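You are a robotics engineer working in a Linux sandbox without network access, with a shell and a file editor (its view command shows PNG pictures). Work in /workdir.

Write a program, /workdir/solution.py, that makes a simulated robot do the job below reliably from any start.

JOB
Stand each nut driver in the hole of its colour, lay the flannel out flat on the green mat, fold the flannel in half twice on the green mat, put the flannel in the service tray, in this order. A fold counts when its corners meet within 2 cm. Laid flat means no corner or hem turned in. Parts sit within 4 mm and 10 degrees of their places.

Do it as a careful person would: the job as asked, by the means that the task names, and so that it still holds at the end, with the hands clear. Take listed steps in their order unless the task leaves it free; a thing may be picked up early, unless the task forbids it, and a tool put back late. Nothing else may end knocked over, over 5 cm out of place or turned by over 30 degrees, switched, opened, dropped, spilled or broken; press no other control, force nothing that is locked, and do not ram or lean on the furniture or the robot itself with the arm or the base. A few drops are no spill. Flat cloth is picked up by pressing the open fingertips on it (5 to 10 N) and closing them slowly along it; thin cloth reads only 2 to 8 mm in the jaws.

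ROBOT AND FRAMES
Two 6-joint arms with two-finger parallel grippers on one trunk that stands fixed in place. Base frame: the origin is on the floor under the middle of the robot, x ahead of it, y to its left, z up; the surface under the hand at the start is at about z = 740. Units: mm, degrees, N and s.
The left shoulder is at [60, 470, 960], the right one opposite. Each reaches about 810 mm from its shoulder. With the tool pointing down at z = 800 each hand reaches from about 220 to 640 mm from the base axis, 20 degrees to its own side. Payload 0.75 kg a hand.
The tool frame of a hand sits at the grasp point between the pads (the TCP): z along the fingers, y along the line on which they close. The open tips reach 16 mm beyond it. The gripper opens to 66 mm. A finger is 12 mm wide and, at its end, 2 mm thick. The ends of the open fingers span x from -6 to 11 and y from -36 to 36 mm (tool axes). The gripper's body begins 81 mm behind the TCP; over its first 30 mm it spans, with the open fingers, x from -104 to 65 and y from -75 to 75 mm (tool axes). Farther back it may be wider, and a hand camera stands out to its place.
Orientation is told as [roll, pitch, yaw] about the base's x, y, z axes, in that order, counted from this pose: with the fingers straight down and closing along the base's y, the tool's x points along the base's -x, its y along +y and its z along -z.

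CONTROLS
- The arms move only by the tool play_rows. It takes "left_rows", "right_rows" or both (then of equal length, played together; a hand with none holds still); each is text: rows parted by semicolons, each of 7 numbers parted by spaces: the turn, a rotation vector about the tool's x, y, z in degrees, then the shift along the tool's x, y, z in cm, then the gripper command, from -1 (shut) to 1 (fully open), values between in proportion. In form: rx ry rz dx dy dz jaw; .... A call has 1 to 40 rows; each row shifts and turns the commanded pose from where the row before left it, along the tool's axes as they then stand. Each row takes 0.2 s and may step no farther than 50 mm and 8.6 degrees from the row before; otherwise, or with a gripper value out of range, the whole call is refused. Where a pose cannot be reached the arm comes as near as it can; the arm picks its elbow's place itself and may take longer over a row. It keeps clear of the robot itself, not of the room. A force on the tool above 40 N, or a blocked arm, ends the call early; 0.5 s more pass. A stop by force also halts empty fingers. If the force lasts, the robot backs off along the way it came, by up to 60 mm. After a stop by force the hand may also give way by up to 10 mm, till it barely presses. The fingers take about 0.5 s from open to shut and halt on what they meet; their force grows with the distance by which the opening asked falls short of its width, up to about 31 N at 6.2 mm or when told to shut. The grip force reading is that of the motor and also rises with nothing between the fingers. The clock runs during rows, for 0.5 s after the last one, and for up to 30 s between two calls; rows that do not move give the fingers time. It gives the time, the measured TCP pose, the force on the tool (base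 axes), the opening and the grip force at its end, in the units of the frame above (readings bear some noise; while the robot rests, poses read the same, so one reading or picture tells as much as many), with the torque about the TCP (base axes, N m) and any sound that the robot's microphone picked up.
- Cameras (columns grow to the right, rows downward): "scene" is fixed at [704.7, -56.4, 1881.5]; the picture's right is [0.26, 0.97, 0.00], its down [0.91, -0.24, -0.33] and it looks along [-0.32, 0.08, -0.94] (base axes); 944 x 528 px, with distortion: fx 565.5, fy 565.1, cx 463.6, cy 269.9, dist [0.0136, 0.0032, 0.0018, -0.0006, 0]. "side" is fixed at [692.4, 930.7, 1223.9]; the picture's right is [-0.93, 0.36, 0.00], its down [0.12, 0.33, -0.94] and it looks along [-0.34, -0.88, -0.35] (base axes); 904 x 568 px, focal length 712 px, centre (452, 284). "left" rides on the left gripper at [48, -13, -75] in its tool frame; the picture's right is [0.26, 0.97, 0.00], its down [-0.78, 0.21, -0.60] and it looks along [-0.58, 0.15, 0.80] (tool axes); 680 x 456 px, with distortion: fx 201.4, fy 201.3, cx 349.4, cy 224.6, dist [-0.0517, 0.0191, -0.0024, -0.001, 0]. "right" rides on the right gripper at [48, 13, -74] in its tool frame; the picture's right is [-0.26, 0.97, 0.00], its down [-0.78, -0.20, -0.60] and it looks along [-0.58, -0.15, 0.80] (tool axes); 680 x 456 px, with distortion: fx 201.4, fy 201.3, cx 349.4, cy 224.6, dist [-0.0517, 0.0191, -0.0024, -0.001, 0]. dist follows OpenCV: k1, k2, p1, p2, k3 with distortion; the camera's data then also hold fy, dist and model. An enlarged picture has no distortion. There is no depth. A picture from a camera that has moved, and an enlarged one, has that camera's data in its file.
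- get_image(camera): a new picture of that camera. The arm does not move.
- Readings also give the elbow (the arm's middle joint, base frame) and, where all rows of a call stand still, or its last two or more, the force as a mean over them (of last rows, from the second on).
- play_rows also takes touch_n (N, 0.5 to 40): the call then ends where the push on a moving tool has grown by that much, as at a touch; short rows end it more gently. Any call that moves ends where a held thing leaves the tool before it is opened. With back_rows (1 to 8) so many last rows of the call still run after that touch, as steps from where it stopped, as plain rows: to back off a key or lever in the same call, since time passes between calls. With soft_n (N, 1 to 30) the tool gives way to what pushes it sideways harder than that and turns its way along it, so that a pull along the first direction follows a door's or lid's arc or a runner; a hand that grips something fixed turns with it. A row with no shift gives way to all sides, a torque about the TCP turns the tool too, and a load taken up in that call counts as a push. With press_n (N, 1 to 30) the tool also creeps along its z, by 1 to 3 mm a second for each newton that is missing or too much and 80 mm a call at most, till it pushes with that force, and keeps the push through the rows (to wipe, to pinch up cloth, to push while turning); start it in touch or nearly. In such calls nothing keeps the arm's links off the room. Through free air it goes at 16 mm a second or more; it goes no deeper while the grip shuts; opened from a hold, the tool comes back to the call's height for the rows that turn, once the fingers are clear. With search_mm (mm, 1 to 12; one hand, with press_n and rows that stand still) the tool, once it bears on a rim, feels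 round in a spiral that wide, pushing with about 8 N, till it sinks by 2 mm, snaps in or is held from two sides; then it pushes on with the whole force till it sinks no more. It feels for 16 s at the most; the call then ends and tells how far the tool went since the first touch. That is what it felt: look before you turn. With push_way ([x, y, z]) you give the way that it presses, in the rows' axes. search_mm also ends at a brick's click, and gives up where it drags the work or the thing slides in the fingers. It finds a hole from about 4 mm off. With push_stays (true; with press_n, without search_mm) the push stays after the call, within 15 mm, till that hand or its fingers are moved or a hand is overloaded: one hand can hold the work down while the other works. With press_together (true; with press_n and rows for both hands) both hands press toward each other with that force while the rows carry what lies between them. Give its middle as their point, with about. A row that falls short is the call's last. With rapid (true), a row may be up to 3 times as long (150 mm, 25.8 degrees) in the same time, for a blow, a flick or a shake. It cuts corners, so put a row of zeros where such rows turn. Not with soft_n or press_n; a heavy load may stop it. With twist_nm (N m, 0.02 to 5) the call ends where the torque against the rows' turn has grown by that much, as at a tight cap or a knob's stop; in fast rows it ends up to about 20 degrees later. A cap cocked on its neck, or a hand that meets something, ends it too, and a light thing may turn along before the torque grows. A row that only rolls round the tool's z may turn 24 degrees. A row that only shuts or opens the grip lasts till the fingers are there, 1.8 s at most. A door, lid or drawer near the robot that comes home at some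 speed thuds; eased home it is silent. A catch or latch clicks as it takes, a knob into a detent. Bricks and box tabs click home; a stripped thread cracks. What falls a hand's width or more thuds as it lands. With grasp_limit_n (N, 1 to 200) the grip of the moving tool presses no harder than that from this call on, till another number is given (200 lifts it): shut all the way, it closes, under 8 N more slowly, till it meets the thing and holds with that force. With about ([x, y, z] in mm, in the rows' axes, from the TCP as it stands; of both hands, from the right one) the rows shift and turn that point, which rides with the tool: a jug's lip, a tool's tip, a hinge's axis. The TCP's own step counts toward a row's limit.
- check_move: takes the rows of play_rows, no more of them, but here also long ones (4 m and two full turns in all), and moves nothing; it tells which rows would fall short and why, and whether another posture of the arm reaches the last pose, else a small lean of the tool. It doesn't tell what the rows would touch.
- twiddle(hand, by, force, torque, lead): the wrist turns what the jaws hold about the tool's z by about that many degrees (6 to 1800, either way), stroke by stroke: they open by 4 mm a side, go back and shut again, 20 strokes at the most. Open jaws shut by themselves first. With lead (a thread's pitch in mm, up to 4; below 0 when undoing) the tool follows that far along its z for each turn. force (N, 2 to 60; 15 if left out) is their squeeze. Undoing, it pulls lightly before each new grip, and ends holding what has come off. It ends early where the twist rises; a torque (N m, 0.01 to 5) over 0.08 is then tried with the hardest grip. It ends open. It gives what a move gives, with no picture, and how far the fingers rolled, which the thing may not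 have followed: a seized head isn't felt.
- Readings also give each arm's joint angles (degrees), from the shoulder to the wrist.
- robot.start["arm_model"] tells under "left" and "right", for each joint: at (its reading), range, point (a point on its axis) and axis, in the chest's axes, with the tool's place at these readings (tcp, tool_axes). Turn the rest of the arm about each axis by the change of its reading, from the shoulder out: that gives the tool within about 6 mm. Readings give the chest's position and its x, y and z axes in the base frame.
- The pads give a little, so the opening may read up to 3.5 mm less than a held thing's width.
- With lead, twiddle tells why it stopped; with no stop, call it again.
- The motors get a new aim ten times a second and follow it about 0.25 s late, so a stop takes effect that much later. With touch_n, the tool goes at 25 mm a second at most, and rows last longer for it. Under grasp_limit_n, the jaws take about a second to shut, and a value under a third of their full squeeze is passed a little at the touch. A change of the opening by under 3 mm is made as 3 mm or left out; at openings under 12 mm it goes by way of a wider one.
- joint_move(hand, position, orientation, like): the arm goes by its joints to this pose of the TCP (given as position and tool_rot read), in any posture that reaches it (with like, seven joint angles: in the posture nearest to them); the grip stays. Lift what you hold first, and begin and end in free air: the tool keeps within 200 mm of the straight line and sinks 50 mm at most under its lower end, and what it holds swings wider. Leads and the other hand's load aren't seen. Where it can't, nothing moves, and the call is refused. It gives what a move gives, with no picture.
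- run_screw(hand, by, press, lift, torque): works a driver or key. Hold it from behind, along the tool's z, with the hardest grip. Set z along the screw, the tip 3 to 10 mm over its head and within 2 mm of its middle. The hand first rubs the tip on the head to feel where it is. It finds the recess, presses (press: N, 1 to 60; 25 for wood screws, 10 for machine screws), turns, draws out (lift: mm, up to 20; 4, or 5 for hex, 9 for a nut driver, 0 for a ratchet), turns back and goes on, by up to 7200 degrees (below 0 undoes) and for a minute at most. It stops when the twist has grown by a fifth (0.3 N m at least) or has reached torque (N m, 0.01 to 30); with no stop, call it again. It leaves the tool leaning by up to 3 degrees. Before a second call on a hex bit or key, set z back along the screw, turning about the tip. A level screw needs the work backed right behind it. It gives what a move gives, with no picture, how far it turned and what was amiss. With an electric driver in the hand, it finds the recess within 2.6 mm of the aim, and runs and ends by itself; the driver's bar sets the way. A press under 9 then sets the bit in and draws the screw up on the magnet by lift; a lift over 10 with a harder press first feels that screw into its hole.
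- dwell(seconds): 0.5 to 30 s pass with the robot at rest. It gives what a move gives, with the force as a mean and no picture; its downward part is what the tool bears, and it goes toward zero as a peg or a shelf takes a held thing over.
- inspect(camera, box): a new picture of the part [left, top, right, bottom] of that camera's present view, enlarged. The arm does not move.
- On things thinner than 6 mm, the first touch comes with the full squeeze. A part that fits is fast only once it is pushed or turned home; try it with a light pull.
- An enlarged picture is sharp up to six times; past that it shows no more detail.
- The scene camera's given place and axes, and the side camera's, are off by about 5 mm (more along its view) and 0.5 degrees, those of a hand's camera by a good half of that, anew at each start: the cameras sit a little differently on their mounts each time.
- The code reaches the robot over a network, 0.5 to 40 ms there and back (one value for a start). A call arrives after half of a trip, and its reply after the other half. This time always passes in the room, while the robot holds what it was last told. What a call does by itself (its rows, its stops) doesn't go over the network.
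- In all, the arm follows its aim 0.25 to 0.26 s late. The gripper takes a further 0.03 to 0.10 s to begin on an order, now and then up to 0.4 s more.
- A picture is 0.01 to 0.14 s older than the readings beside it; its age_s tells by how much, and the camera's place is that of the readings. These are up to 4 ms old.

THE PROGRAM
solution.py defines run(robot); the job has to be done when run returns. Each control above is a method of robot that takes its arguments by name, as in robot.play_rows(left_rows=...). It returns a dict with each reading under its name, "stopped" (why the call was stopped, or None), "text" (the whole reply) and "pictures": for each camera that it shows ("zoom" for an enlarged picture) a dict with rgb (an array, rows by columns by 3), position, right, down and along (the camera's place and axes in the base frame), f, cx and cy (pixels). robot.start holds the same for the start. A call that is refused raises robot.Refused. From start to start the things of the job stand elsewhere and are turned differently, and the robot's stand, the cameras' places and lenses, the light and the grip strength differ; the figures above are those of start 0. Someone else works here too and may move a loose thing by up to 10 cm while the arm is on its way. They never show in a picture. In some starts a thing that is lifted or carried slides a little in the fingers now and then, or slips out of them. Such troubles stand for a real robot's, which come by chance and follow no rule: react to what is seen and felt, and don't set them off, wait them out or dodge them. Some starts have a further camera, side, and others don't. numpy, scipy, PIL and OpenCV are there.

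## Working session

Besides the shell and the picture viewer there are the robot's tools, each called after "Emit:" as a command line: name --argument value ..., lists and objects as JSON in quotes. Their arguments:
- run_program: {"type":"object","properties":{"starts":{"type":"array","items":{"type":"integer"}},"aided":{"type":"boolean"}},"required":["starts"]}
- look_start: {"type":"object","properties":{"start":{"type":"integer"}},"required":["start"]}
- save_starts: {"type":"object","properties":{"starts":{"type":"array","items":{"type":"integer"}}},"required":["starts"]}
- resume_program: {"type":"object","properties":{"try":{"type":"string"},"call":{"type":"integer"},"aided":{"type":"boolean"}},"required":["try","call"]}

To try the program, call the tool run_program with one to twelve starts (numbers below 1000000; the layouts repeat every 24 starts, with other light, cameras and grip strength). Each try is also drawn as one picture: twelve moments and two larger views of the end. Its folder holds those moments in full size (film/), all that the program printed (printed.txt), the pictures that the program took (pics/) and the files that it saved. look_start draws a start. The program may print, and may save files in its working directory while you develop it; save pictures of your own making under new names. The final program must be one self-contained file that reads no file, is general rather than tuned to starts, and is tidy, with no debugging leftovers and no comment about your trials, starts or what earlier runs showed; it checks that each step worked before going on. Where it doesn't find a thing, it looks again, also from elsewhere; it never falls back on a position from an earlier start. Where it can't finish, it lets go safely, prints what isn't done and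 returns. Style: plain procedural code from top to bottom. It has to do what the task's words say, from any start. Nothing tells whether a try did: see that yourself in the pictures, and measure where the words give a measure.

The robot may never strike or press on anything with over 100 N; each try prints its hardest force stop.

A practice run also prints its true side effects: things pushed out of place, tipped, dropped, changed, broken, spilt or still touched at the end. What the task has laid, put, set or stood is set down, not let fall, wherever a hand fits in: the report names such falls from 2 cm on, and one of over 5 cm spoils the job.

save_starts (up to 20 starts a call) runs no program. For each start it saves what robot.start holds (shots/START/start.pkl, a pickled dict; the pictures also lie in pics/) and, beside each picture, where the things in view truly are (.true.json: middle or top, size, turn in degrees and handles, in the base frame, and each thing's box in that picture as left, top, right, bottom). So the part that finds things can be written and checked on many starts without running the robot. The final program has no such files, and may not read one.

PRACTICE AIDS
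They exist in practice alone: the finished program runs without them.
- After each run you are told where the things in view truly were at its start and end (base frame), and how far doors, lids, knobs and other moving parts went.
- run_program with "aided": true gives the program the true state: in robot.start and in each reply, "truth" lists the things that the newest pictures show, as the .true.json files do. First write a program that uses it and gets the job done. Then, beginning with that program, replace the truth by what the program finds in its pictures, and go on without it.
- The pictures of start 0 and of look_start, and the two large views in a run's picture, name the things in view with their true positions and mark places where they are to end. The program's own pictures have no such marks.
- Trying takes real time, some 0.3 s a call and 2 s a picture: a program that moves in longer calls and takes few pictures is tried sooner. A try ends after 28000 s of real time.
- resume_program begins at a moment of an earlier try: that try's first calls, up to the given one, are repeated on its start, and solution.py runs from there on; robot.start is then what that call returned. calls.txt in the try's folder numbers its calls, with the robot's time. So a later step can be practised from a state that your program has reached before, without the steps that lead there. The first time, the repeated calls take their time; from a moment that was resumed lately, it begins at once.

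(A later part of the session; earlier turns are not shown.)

View /workdir/dev/v.jpg

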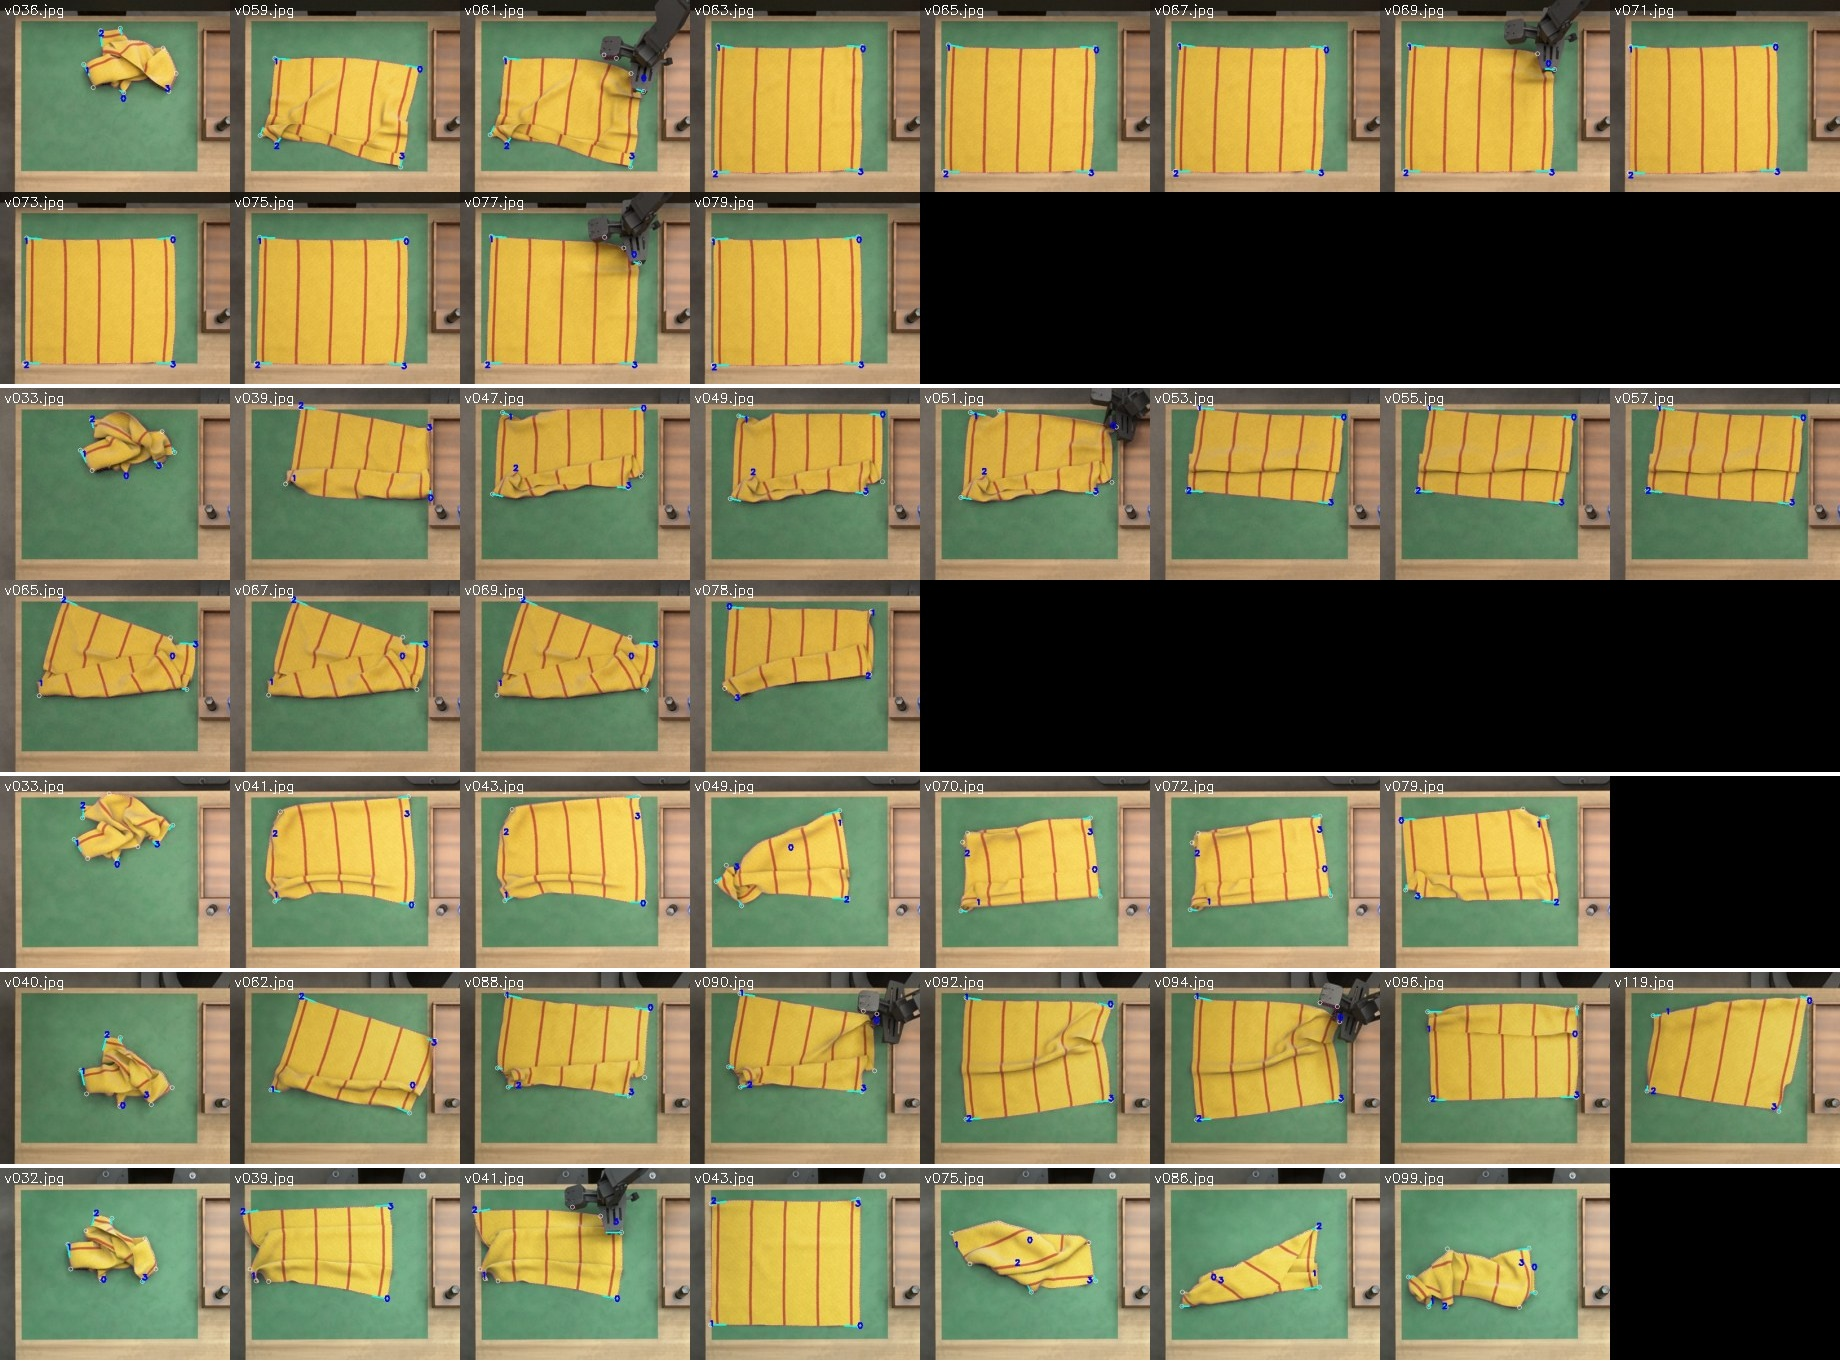

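```bash
cd /workdir; wc -l src/*.py; cat src/k_spreading.py
```

```text
   192 src/a_geometry.py
   115 src/b_cameras.py
   229 src/c_landmarks.py
   287 src/d_motion.py
    67 src/e_survey.py
   221 src/f_drivers.py
   172 src/g_standing.py
   141 src/h_cloth_sight.py
    66 src/i_hanging_sight.py
   242 src/j_cloth_moves.py
   250 src/k_spreading.py
    97 src/l_folding.py
    52 src/m_stowing.py
    64 src/y_dev.py
  2195 total


# ---------------------------------------------------------------- spreading the flannel
# Hung from a corner, the flannel has a stretch of its far hem level, next to the far end of a long edge.
# Stretched between these two, it hangs flat, with the other long edge free.

HANGING_Z = 1390.0
HANG = SHORT_SIDE - 24  # from the fingertips down to the free edge, held by a long edge
FLAP = 21.0  # how far a held edge lies beyond the fingertips when it is put down


def take_corner(cloth):
    """With the right hand, pinch the flannel where it looks most like a true corner."""
    failed = []
    for _ in range(5):
        plans = []
        for corner in cloth.corners + [SimpleNamespace(place=cloth.middle, likeness=-0.5)]:
            plan = plan_pinch("right", cloth, corner.place, failed)
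            if plan:
                plans.append((corner.likeness + length(corner.place - cloth.middle) / 800 - plan.cost / 100, plan))
        if not plans:
            break
        log("take worth %.2f cost %.0f" % (max(w for w, _ in plans), max(plans, key=lambda rated: rated[0])[1].cost))  # DEV
        plan = max(plans, key=lambda rated: rated[0])[1]
        if pinch(plan, cloth, 75.0 if cloth.share < 0.35 else 35.0):
            return
        cloth, failed = look_at_cloth(), failed + [plan.yaw]
    raise Mishap("the right hand could not pinch the flannel")


def hanging_spot():
    """A spot well inside the mat over which both hands can work."""
    local = np.stack(np.mgrid[-110:1:10, -110:201:10], -1).reshape(-1, 2)
    spots = from_frame(S.mat, local)
    return spots[np.argmin(distance_from("right", spots) + 3 * (distance_from("left", spots) - 720).clip(0)
                           + 2 * (330 - spots[:, 0]).clip(0) + (local - [-20, 0]) ** 2 @ [0.01, 0.004])]


def pointing(hand, place, lean, twist):
    """The posture at a place with the fingers leaning away from the shoulder, or None."""
    options = postures(hand, place, tool_axes(bearing(hand, place), lean) @ about_z(-twist), TIP, 1)
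    return next((q for q in options if abs(q[3]) < 90 and q[2] > 28), None)


def roll_to(hand, angle):
    """Turn the wrist's last joint, and let the flannel come to rest."""
    q = np.r_[S.goal[hand][:5], angle]
    carry({hand: list(np.linspace(S.goal[hand], q, int(abs(angle - S.goal[hand][5]) / 8) + 2)) + [q] * 4})


def sight_hem(stands, steepest):
    """Look from both stands of the left hand for the best spot on a level hem; None unless it is seen twice."""
    top, cameras, found = now_at("right")[0], [take_picture("left")], None
    facing = bearing("left", top)
    for _ in range(4):
        stands.reverse()
        follow({"left": line("left", S.goal["left"], *tool_pose("left", stands[0], TIP), step=20) + [stands[0]]})
        cameras.append(take_picture("left"))
        spots = [spot for spot in hem_spots(sorted(cameras[-2:], key=lambda camera: camera["position"][2]), top, facing)
                 if spot.slope < steepest and abs(spot.slant) < 35 and spot.contrast > 0.4 and 285 < spot.depth < 395]
        before, found = found, min(spots, key=lambda spot: spot.depth + spot.slope + 0.2 * abs(spot.slant), default=None)
        if found is None:
            return None
        log("hem", found.place, "depth %.0f slope %.0f slant %.0f contrast %.1f" % (found.depth, found.slope, found.slant, found.contrast))  # DEV
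        if before and min(length(spot.place - before.place) for spot in spots) < 5:
            return found
    return None


def grip_hem(spot):
    """From below, get the left hand's fingers round a hanging hem and shut them; returns whether they hold it."""
    forward = at_height(direction(bearing("left", spot.place)), 0)
    options = (pointing("left", spot.place + 8 * (forward + UP), lean, 90) for lean in range(135, 109, -5))
    q = next((q for q in options if q is not None), None)
    if q is None:
        return False
    place, axes = tool_pose("left", q, TIP)
    before = line("left", q, place - 65 * axes[:, 2])[-1]
    follow({"left": swing("left", S.goal["left"], before)}, 44.0)
    settle(["left"], 2.0)
    move("left", place, axes, step=14)
    set_opening(["left"], 0.0, 3)
    move("left", place - 45 * forward, step=14)
    log("HELD hem", holds_cloth("left"), width("left"), "lean %.0f" % np.degrees(np.arccos(-axes[2, 2]))); snap(); take_picture("left")  # DEV
    return holds_cloth("left")


def catch_hem():
    """Hang the flannel from the right hand and turn it till the left hand can take its level hem."""
    spot = hanging_spot()
    top, facing = at_height(spot, HANGING_Z), bearing("left", spot)
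    roll = 160.0 * np.sign(S.goal["right"][5])
    glide([{"right": above_mat(aimed_at("right")[0], 200)}, {"right": top}], {"right": bearing("right", spot) - 0.9 * roll})
    stands = [pointing("left", at_height(spot - 200 * direction(facing), HANGING_Z - depth), 97, 0) for depth in (400, 350)]
    travel("left", stands[0], FULLY_OPEN, 930)
    settle(["left"], 4.0)
    for turn, share in enumerate(np.r_[1:-1.1:-0.25, -0.6:1.1:0.4]):
        roll_to("right", share * roll)
        hem = sight_hem(stands, 12 if turn < 9 else 22)
        if hem and grip_hem(hem):
            return True
        if hem:
            move("left", aimed_at("left")[0] - at_height(50 * direction(facing), 30), opening=FULLY_OPEN)
            follow({"left": swing("left", S.goal["left"], stands[0])})
    snap()  # DEV
    return False


def trail_out():
    """Draw the flannel that hangs from the right hand along the mat, so that its lowest corner lies bare."""
    park(["left"], mat_corners(10))
    start, end = from_frame(S.mat, [[-20, 130], [-40, -170]])
    start = end + unit(start - end) * min(300, 300 - (distance_from("right", start) - 640))
    glide([{"right": above_mat(start, 500)}, {"right": above_mat(0.8 * start + 0.2 * end, 420)}, {"right": above_mat(end, 130)}])
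    let_go(["right"])


def farthest_left(height, side):
    """How far along the mat the left hand can carry the flannel at a height."""
    xs = np.arange(-200.0, 241.0, 4.0)
    reached = distance_from("left", from_frame(S.mat, np.c_[xs, np.full(len(xs), side)])) < reach_at("left", height)
    return xs[reached].max(initial=xs[0])


def home_corner():
    """Where on the mat the flannel's near left corner is to lie: the nearer the left shoulder, the farther the mat is."""
    far = distance_from("left", S.mat)
    return np.array([max(np.interp(far, [840, 940], [-168, -188]), 247 - S.mat[0]), np.interp(far, [700, 840, 940], [176, 205, 223])])


def slanted(left_x, right_x, span, height, side):
    """A station with the hands a span apart, each at its own distance along the mat."""
    slant = np.degrees(np.arcsin(np.clip((right_x - left_x) / span, -0.6, 0.6)))
    return abreast(from_frame(S.mat, [left_x, side]), span, height, S.mat[2] - 90 + slant)


def lay_away(span):
    """Lay the flannel that hangs roughly by a long edge down away from the robot, so that its free edge lies nearest."""
    near, side = home_corner() + [12, span - 382]
    near = max(near, 285 - S.mat[0])
    while farthest_left(130, side) < near + 140:
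        side += 5
    left = min(190.0, farthest_left(130, side) - near)
    stations = [slanted(near + x, near + x + lead, span, height, side)
                for x, lead, height in ((-20, 0, 365), (-20, 0, 335), (35, 0, 235), (left, min(50, 190 - left), 270 - left))]
    glide(stations, step=18)
    let_go(HANDS)


def open_up(cloth):
    """Get a long edge of the flannel to lie straight on the near side of the mat."""
    take_corner(cloth)
    if not catch_hem():
        return trail_out()
    end = abreast(from_frame(S.mat, [-100, home_corner()[1] - 35]), 290, 390)
    halfway = {hand: (aimed_at(hand)[0] + end[hand]) / 2 for hand in HANDS}
    halfway["right"] += 60 * unit(halfway["right"] - halfway["left"])
    glide([halfway, end])
    lay_away(stretch() - 6)


def along_long_edge(corner, place):
    """Whether the long edge that starts at this corner leads toward a place."""
    return corner.likeness > 0.5 and abs(wrap(corner.long - heading(place - corner.place))) < 25


def plan_hem_grip(hand, corner):
    """How to take a corner by its long edge."""
    return plan_sweep(hand, corner.place + 17 * direction(corner.long), 2 * corner.inward - corner.long, 4.5)


def straight_long_edge(cloth):
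    """The corners, left and right, of the nearest long edge that lies straight and bare, or None."""
    true = [corner for corner in cloth.corners if corner.likeness > 0.6]
    pairs = [(a, b) for a in true for b in true if a.place[1] > b.place[1] + 300 and cloth.share > 0.42
             and length(a.place - b.place) > LONG_SIDE - 35 and along_long_edge(a, b.place) and along_long_edge(b, a.place)
             and free_edge(cloth, a.place, b.place)]
    return min(pairs, key=lambda pair: pair[0].place[0] + pair[1].place[0], default=None)


def in_reach(pair):
    return all(plan_hem_grip(hand, corner) for hand, corner in zip(HANDS, pair))


def take_hem(hand, cloth, corner):
    """Take a corner by its long edge; returns the hand's yaw against that edge."""
    for _ in range(4):
        cloth = cloth or look_at_cloth([hand])
        corner = min(cloth.corners, key=lambda seen: length(seen.place - corner.place))
        plan = corner.likeness > 0.4 and plan_hem_grip(hand, corner)
        if not plan:
            break
        if sweep(plan, cloth):
            return plan.yaw - corner.long
        cloth = None
    raise Mishap("the %s hand could not take the hem" % hand)


def lift_edge(cloth, pair, place, height):
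    """Take a long edge by its corners and stretch it in the air along the mat; returns the span of the hands."""
    yaws = {"left": take_hem("left", cloth, pair[0]) + S.mat[2] - 90}
    yaws["right"] = take_hem("right", None, pair[1]) + S.mat[2] + 90
    hang_up(from_frame(S.mat, place), height, yaws)
    return stretch()


def lay_out(cloth, pair):
    """Lay the flannel flat toward the robot. Where the left arm is too short, its free edge is fed out along the mat."""
    near, side = home_corner() + [FLAP, -22]
    span = lift_edge(cloth, pair, [-70, side], HANG + 50)
    station = lambda x, height: abreast(from_frame(S.mat, [x, side]), span, height)
    far = min(near + HANG + 25, farthest_left(HANG + 10, side))
    glide([station(far, HANG + 40)])
    glide([station(far, HANG + 20), station(far - 45, HANG - 25)], step=18)
    snap()  # DEV
    glide([station(far - 46, far - 46 - near), station(near + 55, 58)], step=18)
    snap()  # DEV
    lay_edge(station(near, 0), S.mat[2] + 180)


def spread_flannel():
    """Get the flannel flat on the mat, a long edge toward the robot; returns how it lies, and that edge's corners."""
    slides = 0
    for _ in range(20):
        cloth = look_at_cloth()
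        save_state("round%d" % S.count)  # DEV
        if S.last["t"] > getattr(S, "limit", 1e9): break  # DEV
        try:
            pair, corners = straight_long_edge(cloth), flat_corners(cloth)
            on_mat = corners is not None and np.all(np.abs(to_frame(S.mat, corners)) < MAT_HALF + 1)
            if pair and on_mat and in_reach(pair):
                return cloth, pair
            if pair and (corners is not None or not in_reach(pair)) and pair[0].place[0] < cloth.middle[0] and slides < 2:
                slides += 1
                local = to_frame(S.mat, cloth.outline)
                shift = np.maximum(home_corner() - to_frame(S.mat, pair[0].place), 2 - MAT_HALF - local.min(0))
                shift = from_frame(S.mat, shift) - S.mat[:2]
                slide(cloth, cloth.middle + np.arange(260, 0, -5)[:, None] * unit(shift), shift)
                continue
            slides = 0
            if pair and in_reach(pair):
                lay_out(cloth, pair)
            else:
                open_up(cloth)
        except Mishap as mishap:
            log("MISHAP", mishap)  # DEV
            put_down()
    raise Trouble("the flannel could not be laid flat")
```

```bash
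cd /workdir; cat src/j_cloth_moves.py; cat src/h_cloth_sight.py
```

```text
# ---------------------------------------------------------------- handling the flannel

PINCH_OPENING, SWEEP_OPENING, HANDS_APART = 38.0, 44.0, 235.0


class Mishap(Trouble):
    """The flannel was missed or lost, and has to be looked at afresh."""


def reaching(hand, place, twist):
    """The posture at a place with the fingers leaning outward no more than is needed, or None."""
    for lean in range(0, 100, 2):
        axes = tool_axes(bearing(hand, place), lean) @ about_z(-twist)
        for q in postures(hand, place, axes, TIP, 1):
            if q[2] > 36 and abs(q[3]) < 90:
                return q
    return None


def reach_at(hand, height):
    """How far from its shoulder a hand can carry the flannel at a height above the mat."""
    for radius in range(min(810, int(700 + height)), 500, -5):
        if reaching(hand, at_height(SHOULDER[hand][:2] + [radius, 0], TABLE_Z + height), 0) is not None:
            break
    return radius - 5.0


def yaw_of(hand):
    """Where the hand would face if its lean away from the shoulder were taken out."""
    place, axes = aimed_at(hand)
    side = at_height(across(direction(bearing(hand, place))), 0)
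    return bearing(hand, place) + np.degrees(np.arctan2(side @ -axes[:, 0], side @ axes[:, 1]))


def holds_cloth(hand):
    return 0.7 < width(hand) < 25 and S.opening[hand] == 0


def carry(paths):
    stopped = follow(paths)
    if stopped:
        raise Mishap(stopped)


def glide(stations, yaws=None, step=26.0):
    """Carry the flannel through stations, each with a place for every hand, leaning as the reach needs."""
    routes = {hand: np.array([aimed_at(hand)[0]] + [station[hand] for station in stations]) for hand in stations[0]}
    run = np.r_[0, np.cumsum(np.max([length(np.diff(places, axis=0)) for places in routes.values()], 0) + 1e-6)]
    first = {hand: yaw_of(hand) for hand in routes}
    spin = {hand: wrap(yaws[hand] - first[hand]) if yaws else 0.0 for hand in routes}
    count = int(max(run[-1] / step, *(abs(angle) / 7 for angle in spin.values()))) + 1
    paths = {}
    for hand, places in routes.items():
        q, paths[hand] = S.goal[hand], []
        for share in np.arange(1, count + 1) / count:
            place = np.array([np.interp(share * run[-1], run, places[:, i]) for i in range(3)])
            twist = np.clip(first[hand] + share * spin[hand] - bearing(hand, place), -150, 150)
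            ideal, axes = reaching(hand, place, twist), tool_pose(hand, q)[1]
            turn = np.zeros(3) if ideal is None else turn_of(axes.T @ tool_pose(hand, ideal)[1])
            q = solve_near(hand, place, axes @ turned(turn * min(1.0, 14.0 / (length(turn) + 1e-9))), q)
            paths[hand].append(q)
    carry(paths)


def above_mat(place, height):
    return at_height(place, TABLE_Z + height)


def abreast(left, span, height, way=None):
    """A station with the left hand over a place and the right hand a span from it, by default along the mat."""
    way = S.mat[2] - 90 if way is None else way
    return {"left": above_mat(left, height), "right": above_mat(left[:2] + span * direction(way), height)}


def span_of(where=now_at):
    return length(where("left")[0] - where("right")[0])


def hang_up(left, height, yaws):
    """Raise the flannel that both hands hold, till it hangs between them along the mat."""
    start, gap = aimed_at("left")[0], aimed_at("right")[0] - aimed_at("left")[0]
    span, way = max(length(gap) - 20, HANDS_APART), heading(gap)
    glide([abreast(start[:2] + share ** 2 * (left - start[:2]), span, 60 + np.sqrt(share) * (height - 60),
                   way + share * wrap(S.mat[2] - 90 - way)) for share in (0.1, 0.3, 0.5, 0.75, 1)], yaws)


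def stretch():
    """Part the hands till the flannel holds them back; returns the span at which it is just straight."""
    left = aimed_at("left")[0]
    slack = np.clip(span_of(aimed_at) - span_of(), -4, 4)
    while span_of(aimed_at) - span_of() < slack + 8:
        if span_of() > LONG_SIDE + 45:
            raise Mishap("the flannel does not hang between the hands")
        glide([abreast(left, span_of(aimed_at) + 13, left[2] - TABLE_Z)])
    log("SPAN", span_of()); snap()  # DEV
    return span_of()


def tipped(axes, toward, angle):
    """These axes, turned so that the fingertips point more toward a heading."""
    return turned(angle * at_height(direction(toward - 90), 0)) @ axes


def low_pose(hand, spots, yaw, toward=0.0, tilt=0.0, ground=TABLE_Z):
    """The least lean with which the fingertips can touch the ground at these spots, or None."""
    outward = 1 if abs(wrap(yaw - bearing(hand, spots[0]))) <= 90 else -1
    for lean in range(0, 50, 4):
        axes = tipped(tool_axes(yaw, outward * lean), toward, tilt)
        options = [[q for q in postures(hand, at_height(spot, ground - 6), axes, TIP, 1)
                    if q[2] > 34 and abs(q[3]) < 100 and headroom(hand, q, ground=TABLE_Z - 20) > 0] for spot in spots]
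        if all(options):
            return SimpleNamespace(hand=hand, spot=spots[0], yaw=yaw, lean=lean, axes=axes, posture=options[0][0])
    return None


def facing(hand, place, line_heading):
    """Of the two ways along a line, the one that leads away from the shoulder."""
    return bearing(hand, place) + wrap(line_heading - bearing(hand, place), 180)


def plan_pinch(hand, cloth, target, shun=()):
    """Where and how both fingers can press on the cloth nearest to a target; None if out of reach."""
    grid = target + np.stack(np.mgrid[-60:61:2, -60:61:2], -1).reshape(-1, 2)
    grid = grid[within(S.mat, (-MAT_HALF, MAT_HALF), grid, -3)]
    feet = np.array([[x, y] for x in (-5, 5) for y in (-PINCH_OPENING / 2 - 1.5, PINCH_OPENING / 2 + 1.5)])
    plans = []
    for turn in np.arange(-90, 90, 7.5) if len(grid) else []:
        yaw = bearing(hand, target) + turn
        cramped = value_at(cloth, cloth.depth, grid[:, None] + from_frame(np.array([0, 0, yaw]), feet)).min(1) < 4
        plan = not cramped.all() and low_pose(hand, [grid[np.argmin(length(grid - target) + 1000 * cramped)]], yaw)
        if plan and arms_apart(hand, plan.posture) > 38:
            plan.cost = length(plan.spot - target) + 0.25 * plan.lean + 0.04 * abs(turn)
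            plan.cost += sum(max(0.0, 20 - 0.5 * abs(wrap(yaw - failed, 180))) for failed in shun)
            plans.append(plan)
    return min(plans, key=lambda plan: plan.cost, default=None)


def plan_sweep(hand, edge, inward, tilt, opening=SWEEP_OPENING):
    """How one finger, on the mat before an edge, can sweep all layers up against the other; None if out of reach."""
    spots = [edge + inset * direction(inward) for inset in (opening / 2 - 6, opening - 6)]
    plan = low_pose(hand, spots, facing(hand, edge, inward + 90), inward, tilt)
    if plan:
        plan.end, plan.tilt, plan.opening = spots[1], tilt, opening
    return plan


def hover(plan, cloth, opening, top):
    """Bring the open fingers over their spot; returns whether the flannel still lies as it was seen."""
    travel(plan.hand, line(plan.hand, plan.posture, above_mat(plan.spot, top + 20))[-1], opening, TABLE_Z + top + 80)
    settle([plan.hand], 2.5)
    return lies_as_before(cloth)


def close_on_cloth(plan, path, openings):
    """Shut the fingers while they press on the mat, and lift them a little; returns whether they hold the flannel."""
    hand = plan.hand
    follow({hand: [S.goal[hand]] * 2 + path + path[-1:]}, np.r_[openings[0], openings, 0],
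           press_n=7.0, push_way=list(plan.axes.T @ -UP))
    log("grip", hand, plan.spot, "yaw %.0f lean %.0f" % (plan.yaw, plan.lean), "at", now_at(hand)[0], "w", width(hand), "g", S.last[hand + "_grasp_force"])  # DEV
    move(hand, aimed_at(hand)[0] + 25 * UP, step=8)
    anchor(hand)
    log("HELD", "sweep" if hasattr(plan, "end") else "pinch", holds_cloth(hand), width(hand))  # DEV
    return holds_cloth(hand)


def pinch(plan, cloth, top=15.0):
    """Pinch up a ridge of the top layer."""
    if not hover(plan, cloth, PINCH_OPENING, top):
        return False
    move(plan.hand, above_mat(plan.spot, 2), plan.axes, step=7)
    return close_on_cloth(plan, [S.goal[plan.hand]] * 5, np.linspace(PINCH_OPENING, 0, 6))


def sweep(plan, cloth):
    """Take an edge, with all its layers, between the fingers."""
    if not hover(plan, cloth, plan.opening, 25.0):
        return False
    move(plan.hand, above_mat(plan.spot, plan.opening / 2 * np.sin(np.radians(plan.tilt)) + 1), plan.axes, step=7)
    path = line(plan.hand, S.goal[plan.hand], above_mat(plan.end, 1), count=8)
    return close_on_cloth(plan, path, np.linspace(plan.opening, 0, 9))


def draw_off(shifts, step):
    follow({hand: line(hand, S.goal[hand], aimed_at(hand)[0] + shift, step=step) for hand, shift in shifts.items()})


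def slide(cloth, spots, shift, turn=0.0):
    """Press both fingertips on the flannel at the first spot in reach, slide it along the mat, and then turn it."""
    spots = np.array(spots)[value_at(cloth, cloth.depth, spots) > 42]
    plans = (low_pose(hand, [spot, spot + shift], bearing(hand, spot + shift) - turn / 2) for spot in spots for hand in HANDS[::-1])
    plan = next(filter(None, plans), None)
    log("slide", shift, turn, plan and (plan.hand, plan.spot, plan.lean))  # DEV
    if plan and hover(plan, cloth, FULLY_OPEN, 25.0):
        hand, end = plan.hand, above_mat(plan.spot + shift, 4)
        move(hand, above_mat(plan.spot, 4), step=7)
        path = [S.goal[hand]] * 3 + line(hand, S.goal[hand], end, step=8)
        for angle in np.linspace(0, turn, int(abs(turn) / 6) + 1)[1:]:
            path.append(solve_near(hand, end, about_z(angle) @ plan.axes, path[-1]))
        follow({hand: path}, press_n=3.0, push_way=list(plan.axes.T @ -UP))
        draw_off({hand: 60 * UP}, 12)


def let_go(hands):
    """Open the fingers where they are and draw them up out of the cloth."""
    set_opening(hands, 30.0)
    draw_off({hand: 60 * UP for hand in hands}, 15)


def lay_edge(ends, way, ground=TABLE_Z):
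    """Put the held edge down at these places, tipping it over toward a heading, and let it spring flat."""
    poses = {}
    for hand, end in ends.items():
        yaw = yaw_of(hand) + wrap(way + 90 - yaw_of(hand), 180)
        options = (low_pose(hand, [end[:2]], yaw, way + 180, tilt, ground + 12) for tilt in range(20, -41, -10))
        pose = next(filter(None, options), None)
        poses[hand] = (at_height(end, ground + 12), pose.axes if pose else None)
        log("lay edge", hand, end, pose and pose.lean, pose and pose.axes[:, 2] * 10)  # DEV
    count = max(len(line(hand, S.goal[hand], *poses[hand], step=11)) for hand in ends)
    carry({hand: line(hand, S.goal[hand], *poses[hand], count=count) for hand in ends})
    snap()  # DEV
    follow({hand: line(hand, S.goal[hand], poses[hand][0] + 12 * UP, count=4) for hand in ends}, [16, 32, 48, 64])
    draw_off({hand: 60 * UP for hand in ends}, 15)


def put_down():
    """After a mishap, lower whatever still hangs in the fingers on to the mat and let it go."""
    for _ in range(2):
        hands = [hand for hand in HANDS if holds_cloth(hand)]
        try:
            for hand in hands:
                anchor(hand)
            if len(hands) == 1:
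                hand = hands[0]
                spots = from_frame(S.mat, np.linspace([-30, 0], [-150, 190 if hand == "left" else -190], 20))
                spot = spots[np.argmax(distance_from(hand, spots) < 720)]
                glide([{hand: at_height(spot, max(aimed_at(hand)[0][2], TABLE_Z + 190))}, {hand: above_mat(spot, 50)}])
            elif hands:
                glide([abreast(from_frame(S.mat, [-120, 205]), span_of(), height) for height in (190, 50)])
            break
        except Mishap:
            continue
    let_go([hand for hand in HANDS if S.opening[hand] == 0] or HANDS)
# ---------------------------------------------------------------- seeing the flannel

LONG_SIDE, SHORT_SIDE, HEM, CLOTH_CELL = 392.0, 335.0, 17.0, 1.5


def cloth_in(camera, centre, half, z):
    """The flannel in a top view: its mask, its outline and where its red stripes are, or None."""
    view, places, valid = top_view(camera, centre, half, z, CLOTH_CELL)
    warmth = (view[..., 0] - view[..., 2]) / (view.sum(-1) + 20)
    on_mat = within(S.mat, (-MAT_HALF, MAT_HALF), places, -4)
    in_tray = within(S.tray, TRAY_OUTSIDE, places, 12)
    yellow = (view[..., 1] - view[..., 2]) / (view.sum(-1) + 20)
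    sure = valid & (warmth > 0.18) & (yellow > 0.15)
    if sure.sum() < 500:
        return None
    usual, usual_yellow = np.median(warmth[sure]), np.median(yellow[sure])
    stripes = (warmth > 0.9 * usual) & (tint(view)[..., 0] > np.median(tint(view)[sure, 0]) + 0.28)
    mask = np.where(on_mat, warmth > 0.45 * usual, (yellow > 0.68 * usual_yellow) & (warmth > 0.7 * usual)
                    | stripes & ~in_tray) & valid
    mask = cv2.morphologyEx(mask.astype(np.uint8), cv2.MORPH_OPEN, np.ones((3, 3), np.uint8))
    mask = cv2.morphologyEx(mask, cv2.MORPH_CLOSE, cv2.getStructuringElement(cv2.MORPH_ELLIPSE, (7, 7)))
    contour = max(cv2.findContours(mask, cv2.RETR_EXTERNAL, cv2.CHAIN_APPROX_NONE)[0], key=cv2.contourArea, default=None)
    if contour is None or cv2.contourArea(contour) * CLOTH_CELL ** 2 < 6000:
        return None
    mask = cv2.drawContours(np.zeros_like(mask), [contour], 0, 1, -1)
    outline = ndimage.gaussian_filter1d(places[contour[:, 0, 1], contour[:, 0, 0]], 1.0, 0, mode="wrap")
    ground = (mask == 0) & ((view[..., 1] > 1.12 * view[..., 0]) | (warmth > 0.06) & ~on_mat)
    cloth = SimpleNamespace(view=view, ground=ground, centre=centre, origin=places[0, 0], mask=mask.astype(np.float32), outline=evenly(outline, 2.0),
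                            depth=cv2.distanceTransform(mask, cv2.DIST_L2, 5) * CLOTH_CELL - CLOTH_CELL / 2,
                            stripes=(stripes & (mask > 0)).astype(np.float32),
                            share=mask.sum() * CLOTH_CELL ** 2 / (LONG_SIDE * SHORT_SIDE), middle=places[mask > 0].mean(0))
    cloth.corners = sharp_corners(cloth)
    return cloth


def value_at(cloth, layer, places):
    places = np.asarray(places, float)
    cells = ((places[..., :2] - cloth.origin) / CLOTH_CELL)[..., ::-1]
    return sample(layer, cells.reshape(-1, 1, 2)).reshape(places.shape[:-1])


def evenly(outline, step):
    """A closed outline with its points evenly spaced, going anticlockwise."""
    closed = np.vstack([outline, outline[:1]])
    if np.sum(closed[:-1, 0] * closed[1:, 1] - closed[1:, 0] * closed[:-1, 1]) < 0:
        closed = closed[::-1]
    run = np.r_[0, np.cumsum(length(np.diff(closed, axis=0)))]
    return np.stack([np.interp(np.arange(0, run[-1], step), run, closed[:, i]) for i in (0, 1)], -1)


def sharp_corners(cloth):
    """The points of the outline that jut out, each matched with the looks of a true corner."""
    outline = cloth.outline
    ahead, behind = (unit(np.roll(outline, shift, 0) - outline) for shift in (-12, 12))
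    angles = np.degrees(np.arctan2(ahead[:, 0] * behind[:, 1] - ahead[:, 1] * behind[:, 0], np.sum(ahead * behind, 1))) % 360
    peaks = np.flatnonzero((angles == ndimage.minimum_filter1d(angles, 17, mode="wrap")) & (angles < 145))
    return [match_corner(cloth, outline[i], heading(ahead[i]) + angles[i] / 2, angles[i]) for i in peaks]


def match_corner(cloth, place, inward, angle):
    """Fit two square edges, with a stripe beside the short one; `long` is the long one's heading."""
    steps = np.arange(4.0, 35.0, 5.0)
    row = lambda offset: np.stack([np.full(len(steps), offset), steps], -1)
    inside, outside = (np.vstack([row(offset), row(offset)[:, ::-1]]) for offset in (3.0, -3.0))
    places = place + np.stack(np.mgrid[-6:7:1.5, -6:7:1.5], -1).reshape(-1, 1, 2)
    best = SimpleNamespace(place=place, inward=inward, angle=angle, long=inward, likeness=0.0)
    for turn in np.arange(-20, 21, 4):
        for side in (-1, 1):
            axes = np.array([direction(inward + turn + 45 * side), direction(inward + turn - 45 * side)])
            seen = lambda layer, points: value_at(cloth, layer, places + points @ axes).mean(1)
            stripe = np.max([seen(cloth.stripes, row(offset)) for offset in HEM + np.array([-3, 0, 3])], 0)
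            likeness = (seen(cloth.mask, inside) * (1 - seen(cloth.mask, outside))) ** 2 * (0.3 + 0.7 * stripe)
            if likeness.max() > max(best.likeness, 0.2):
                fitted = places[likeness > likeness.max() - 0.02, 0].mean(0)
                best = SimpleNamespace(place=fitted, inward=inward + turn, angle=angle, long=inward + turn + 45 * side,
                                       likeness=likeness.max())
    return best


def free_edge(cloth, start, end, hidden=0.0):
    """Whether the outline runs straight from one place to another, apart from a stretch hidden at the end."""
    first, last = (np.argmin(length(cloth.outline - place)) for place in (start, end))
    count = len(cloth.outline)
    arc = cloth.outline[(first + np.linspace(0, wrap(last - first, count), 60).astype(int)) % count]
    arc = arc[length(arc - end) >= hidden]
    return len(arc) > 20 and np.abs((arc - start) @ across(unit(arc[-1] - start))).max() < 20 and \
        length(arc[-1] - end) < hidden + 30


def sides_of(corners):
    return length(np.roll(corners, -1, 0) - corners)


def four_corners(cloth):
    """The outermost points of an oblong outline, anticlockwise from the one nearest the mat's near left."""
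    sides = np.roll(cloth.outline, -10, 0) - cloth.outline
    turn = np.angle(np.sum(np.exp(4j * (np.arctan2(sides[:, 1], sides[:, 0]) - np.radians(S.mat[2])))), True) / 4
    corners = np.array([cloth.outline[np.argmax(cloth.outline @ direction(S.mat[2] + turn + way))]
                        for way in (135, 225, 315, 45)])
    for i, corner in enumerate(corners):
        seen = min(cloth.corners, key=lambda each: length(each.place - corner), default=None)
        if seen and seen.likeness > 0.6 and length(seen.place - corner) < 6:
            corners[i] = seen.place
    return corners


def flat_corners(cloth):
    """The four corners of the flannel if it lies flat with no corner or hem turned in, else None."""
    corners = four_corners(cloth)
    sides = sides_of(corners)
    whole = np.tile([LONG_SIDE, SHORT_SIDE] if sides[0] > sides[1] else [SHORT_SIDE, LONG_SIDE], 2)
    dent = max(cv2.pointPolygonTest(corners.astype(np.float32), tuple(point), True) for point in cloth.outline)
    likeness = [max((each.likeness for each in cloth.corners if length(each.place - corner) < 6), default=0) for corner in corners]
    log("flat?", sides - whole, "dent %.1f" % dent, np.array(likeness) * 10, "share %.3f" % cloth.share)  # DEV
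    return corners if min(likeness) > 0.55 and np.all(sides > whole - 14) and dent < 14 and cloth.share > 0.97 else None


def cloth_on_table(middle=None):
    """The flannel as seen from above, in a field round the mat or round another middle."""
    middle = S.mat[:2] if middle is None else middle
    return cloth_in(take_close_up("scene", mat_corners(90) + at_height(middle - S.mat[:2], 0)), middle, MAT_HALF + 130, TABLE_Z + 3)


def look_at_cloth(hands=HANDS, middle=None):
    """Move these hands out of the way and look at the flannel from above."""
    park(hands, mat_corners(10) if middle is None else np.vstack([mat_corners(10), tray_corners()]))
    cloth = cloth_on_table(middle)
    describe(cloth)  # DEV
    if cloth is None:
        raise Trouble("the flannel is not to be seen")
    return cloth


def lies_as_before(cloth):
    """Whether no part of the flannel has come on to ground that was bare."""
    now = cloth_on_table(cloth.centre)
    bare = ndimage.binary_erosion(cloth.ground, iterations=5)
    if now is not None and np.sum(now.mask[bare]) * CLOTH_CELL ** 2 >= 900: log("MOVED", np.sum(now.mask[bare]) * CLOTH_CELL ** 2)  # DEV
    return now is not None and np.sum(now.mask[bare]) * CLOTH_CELL ** 2 < 900
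```

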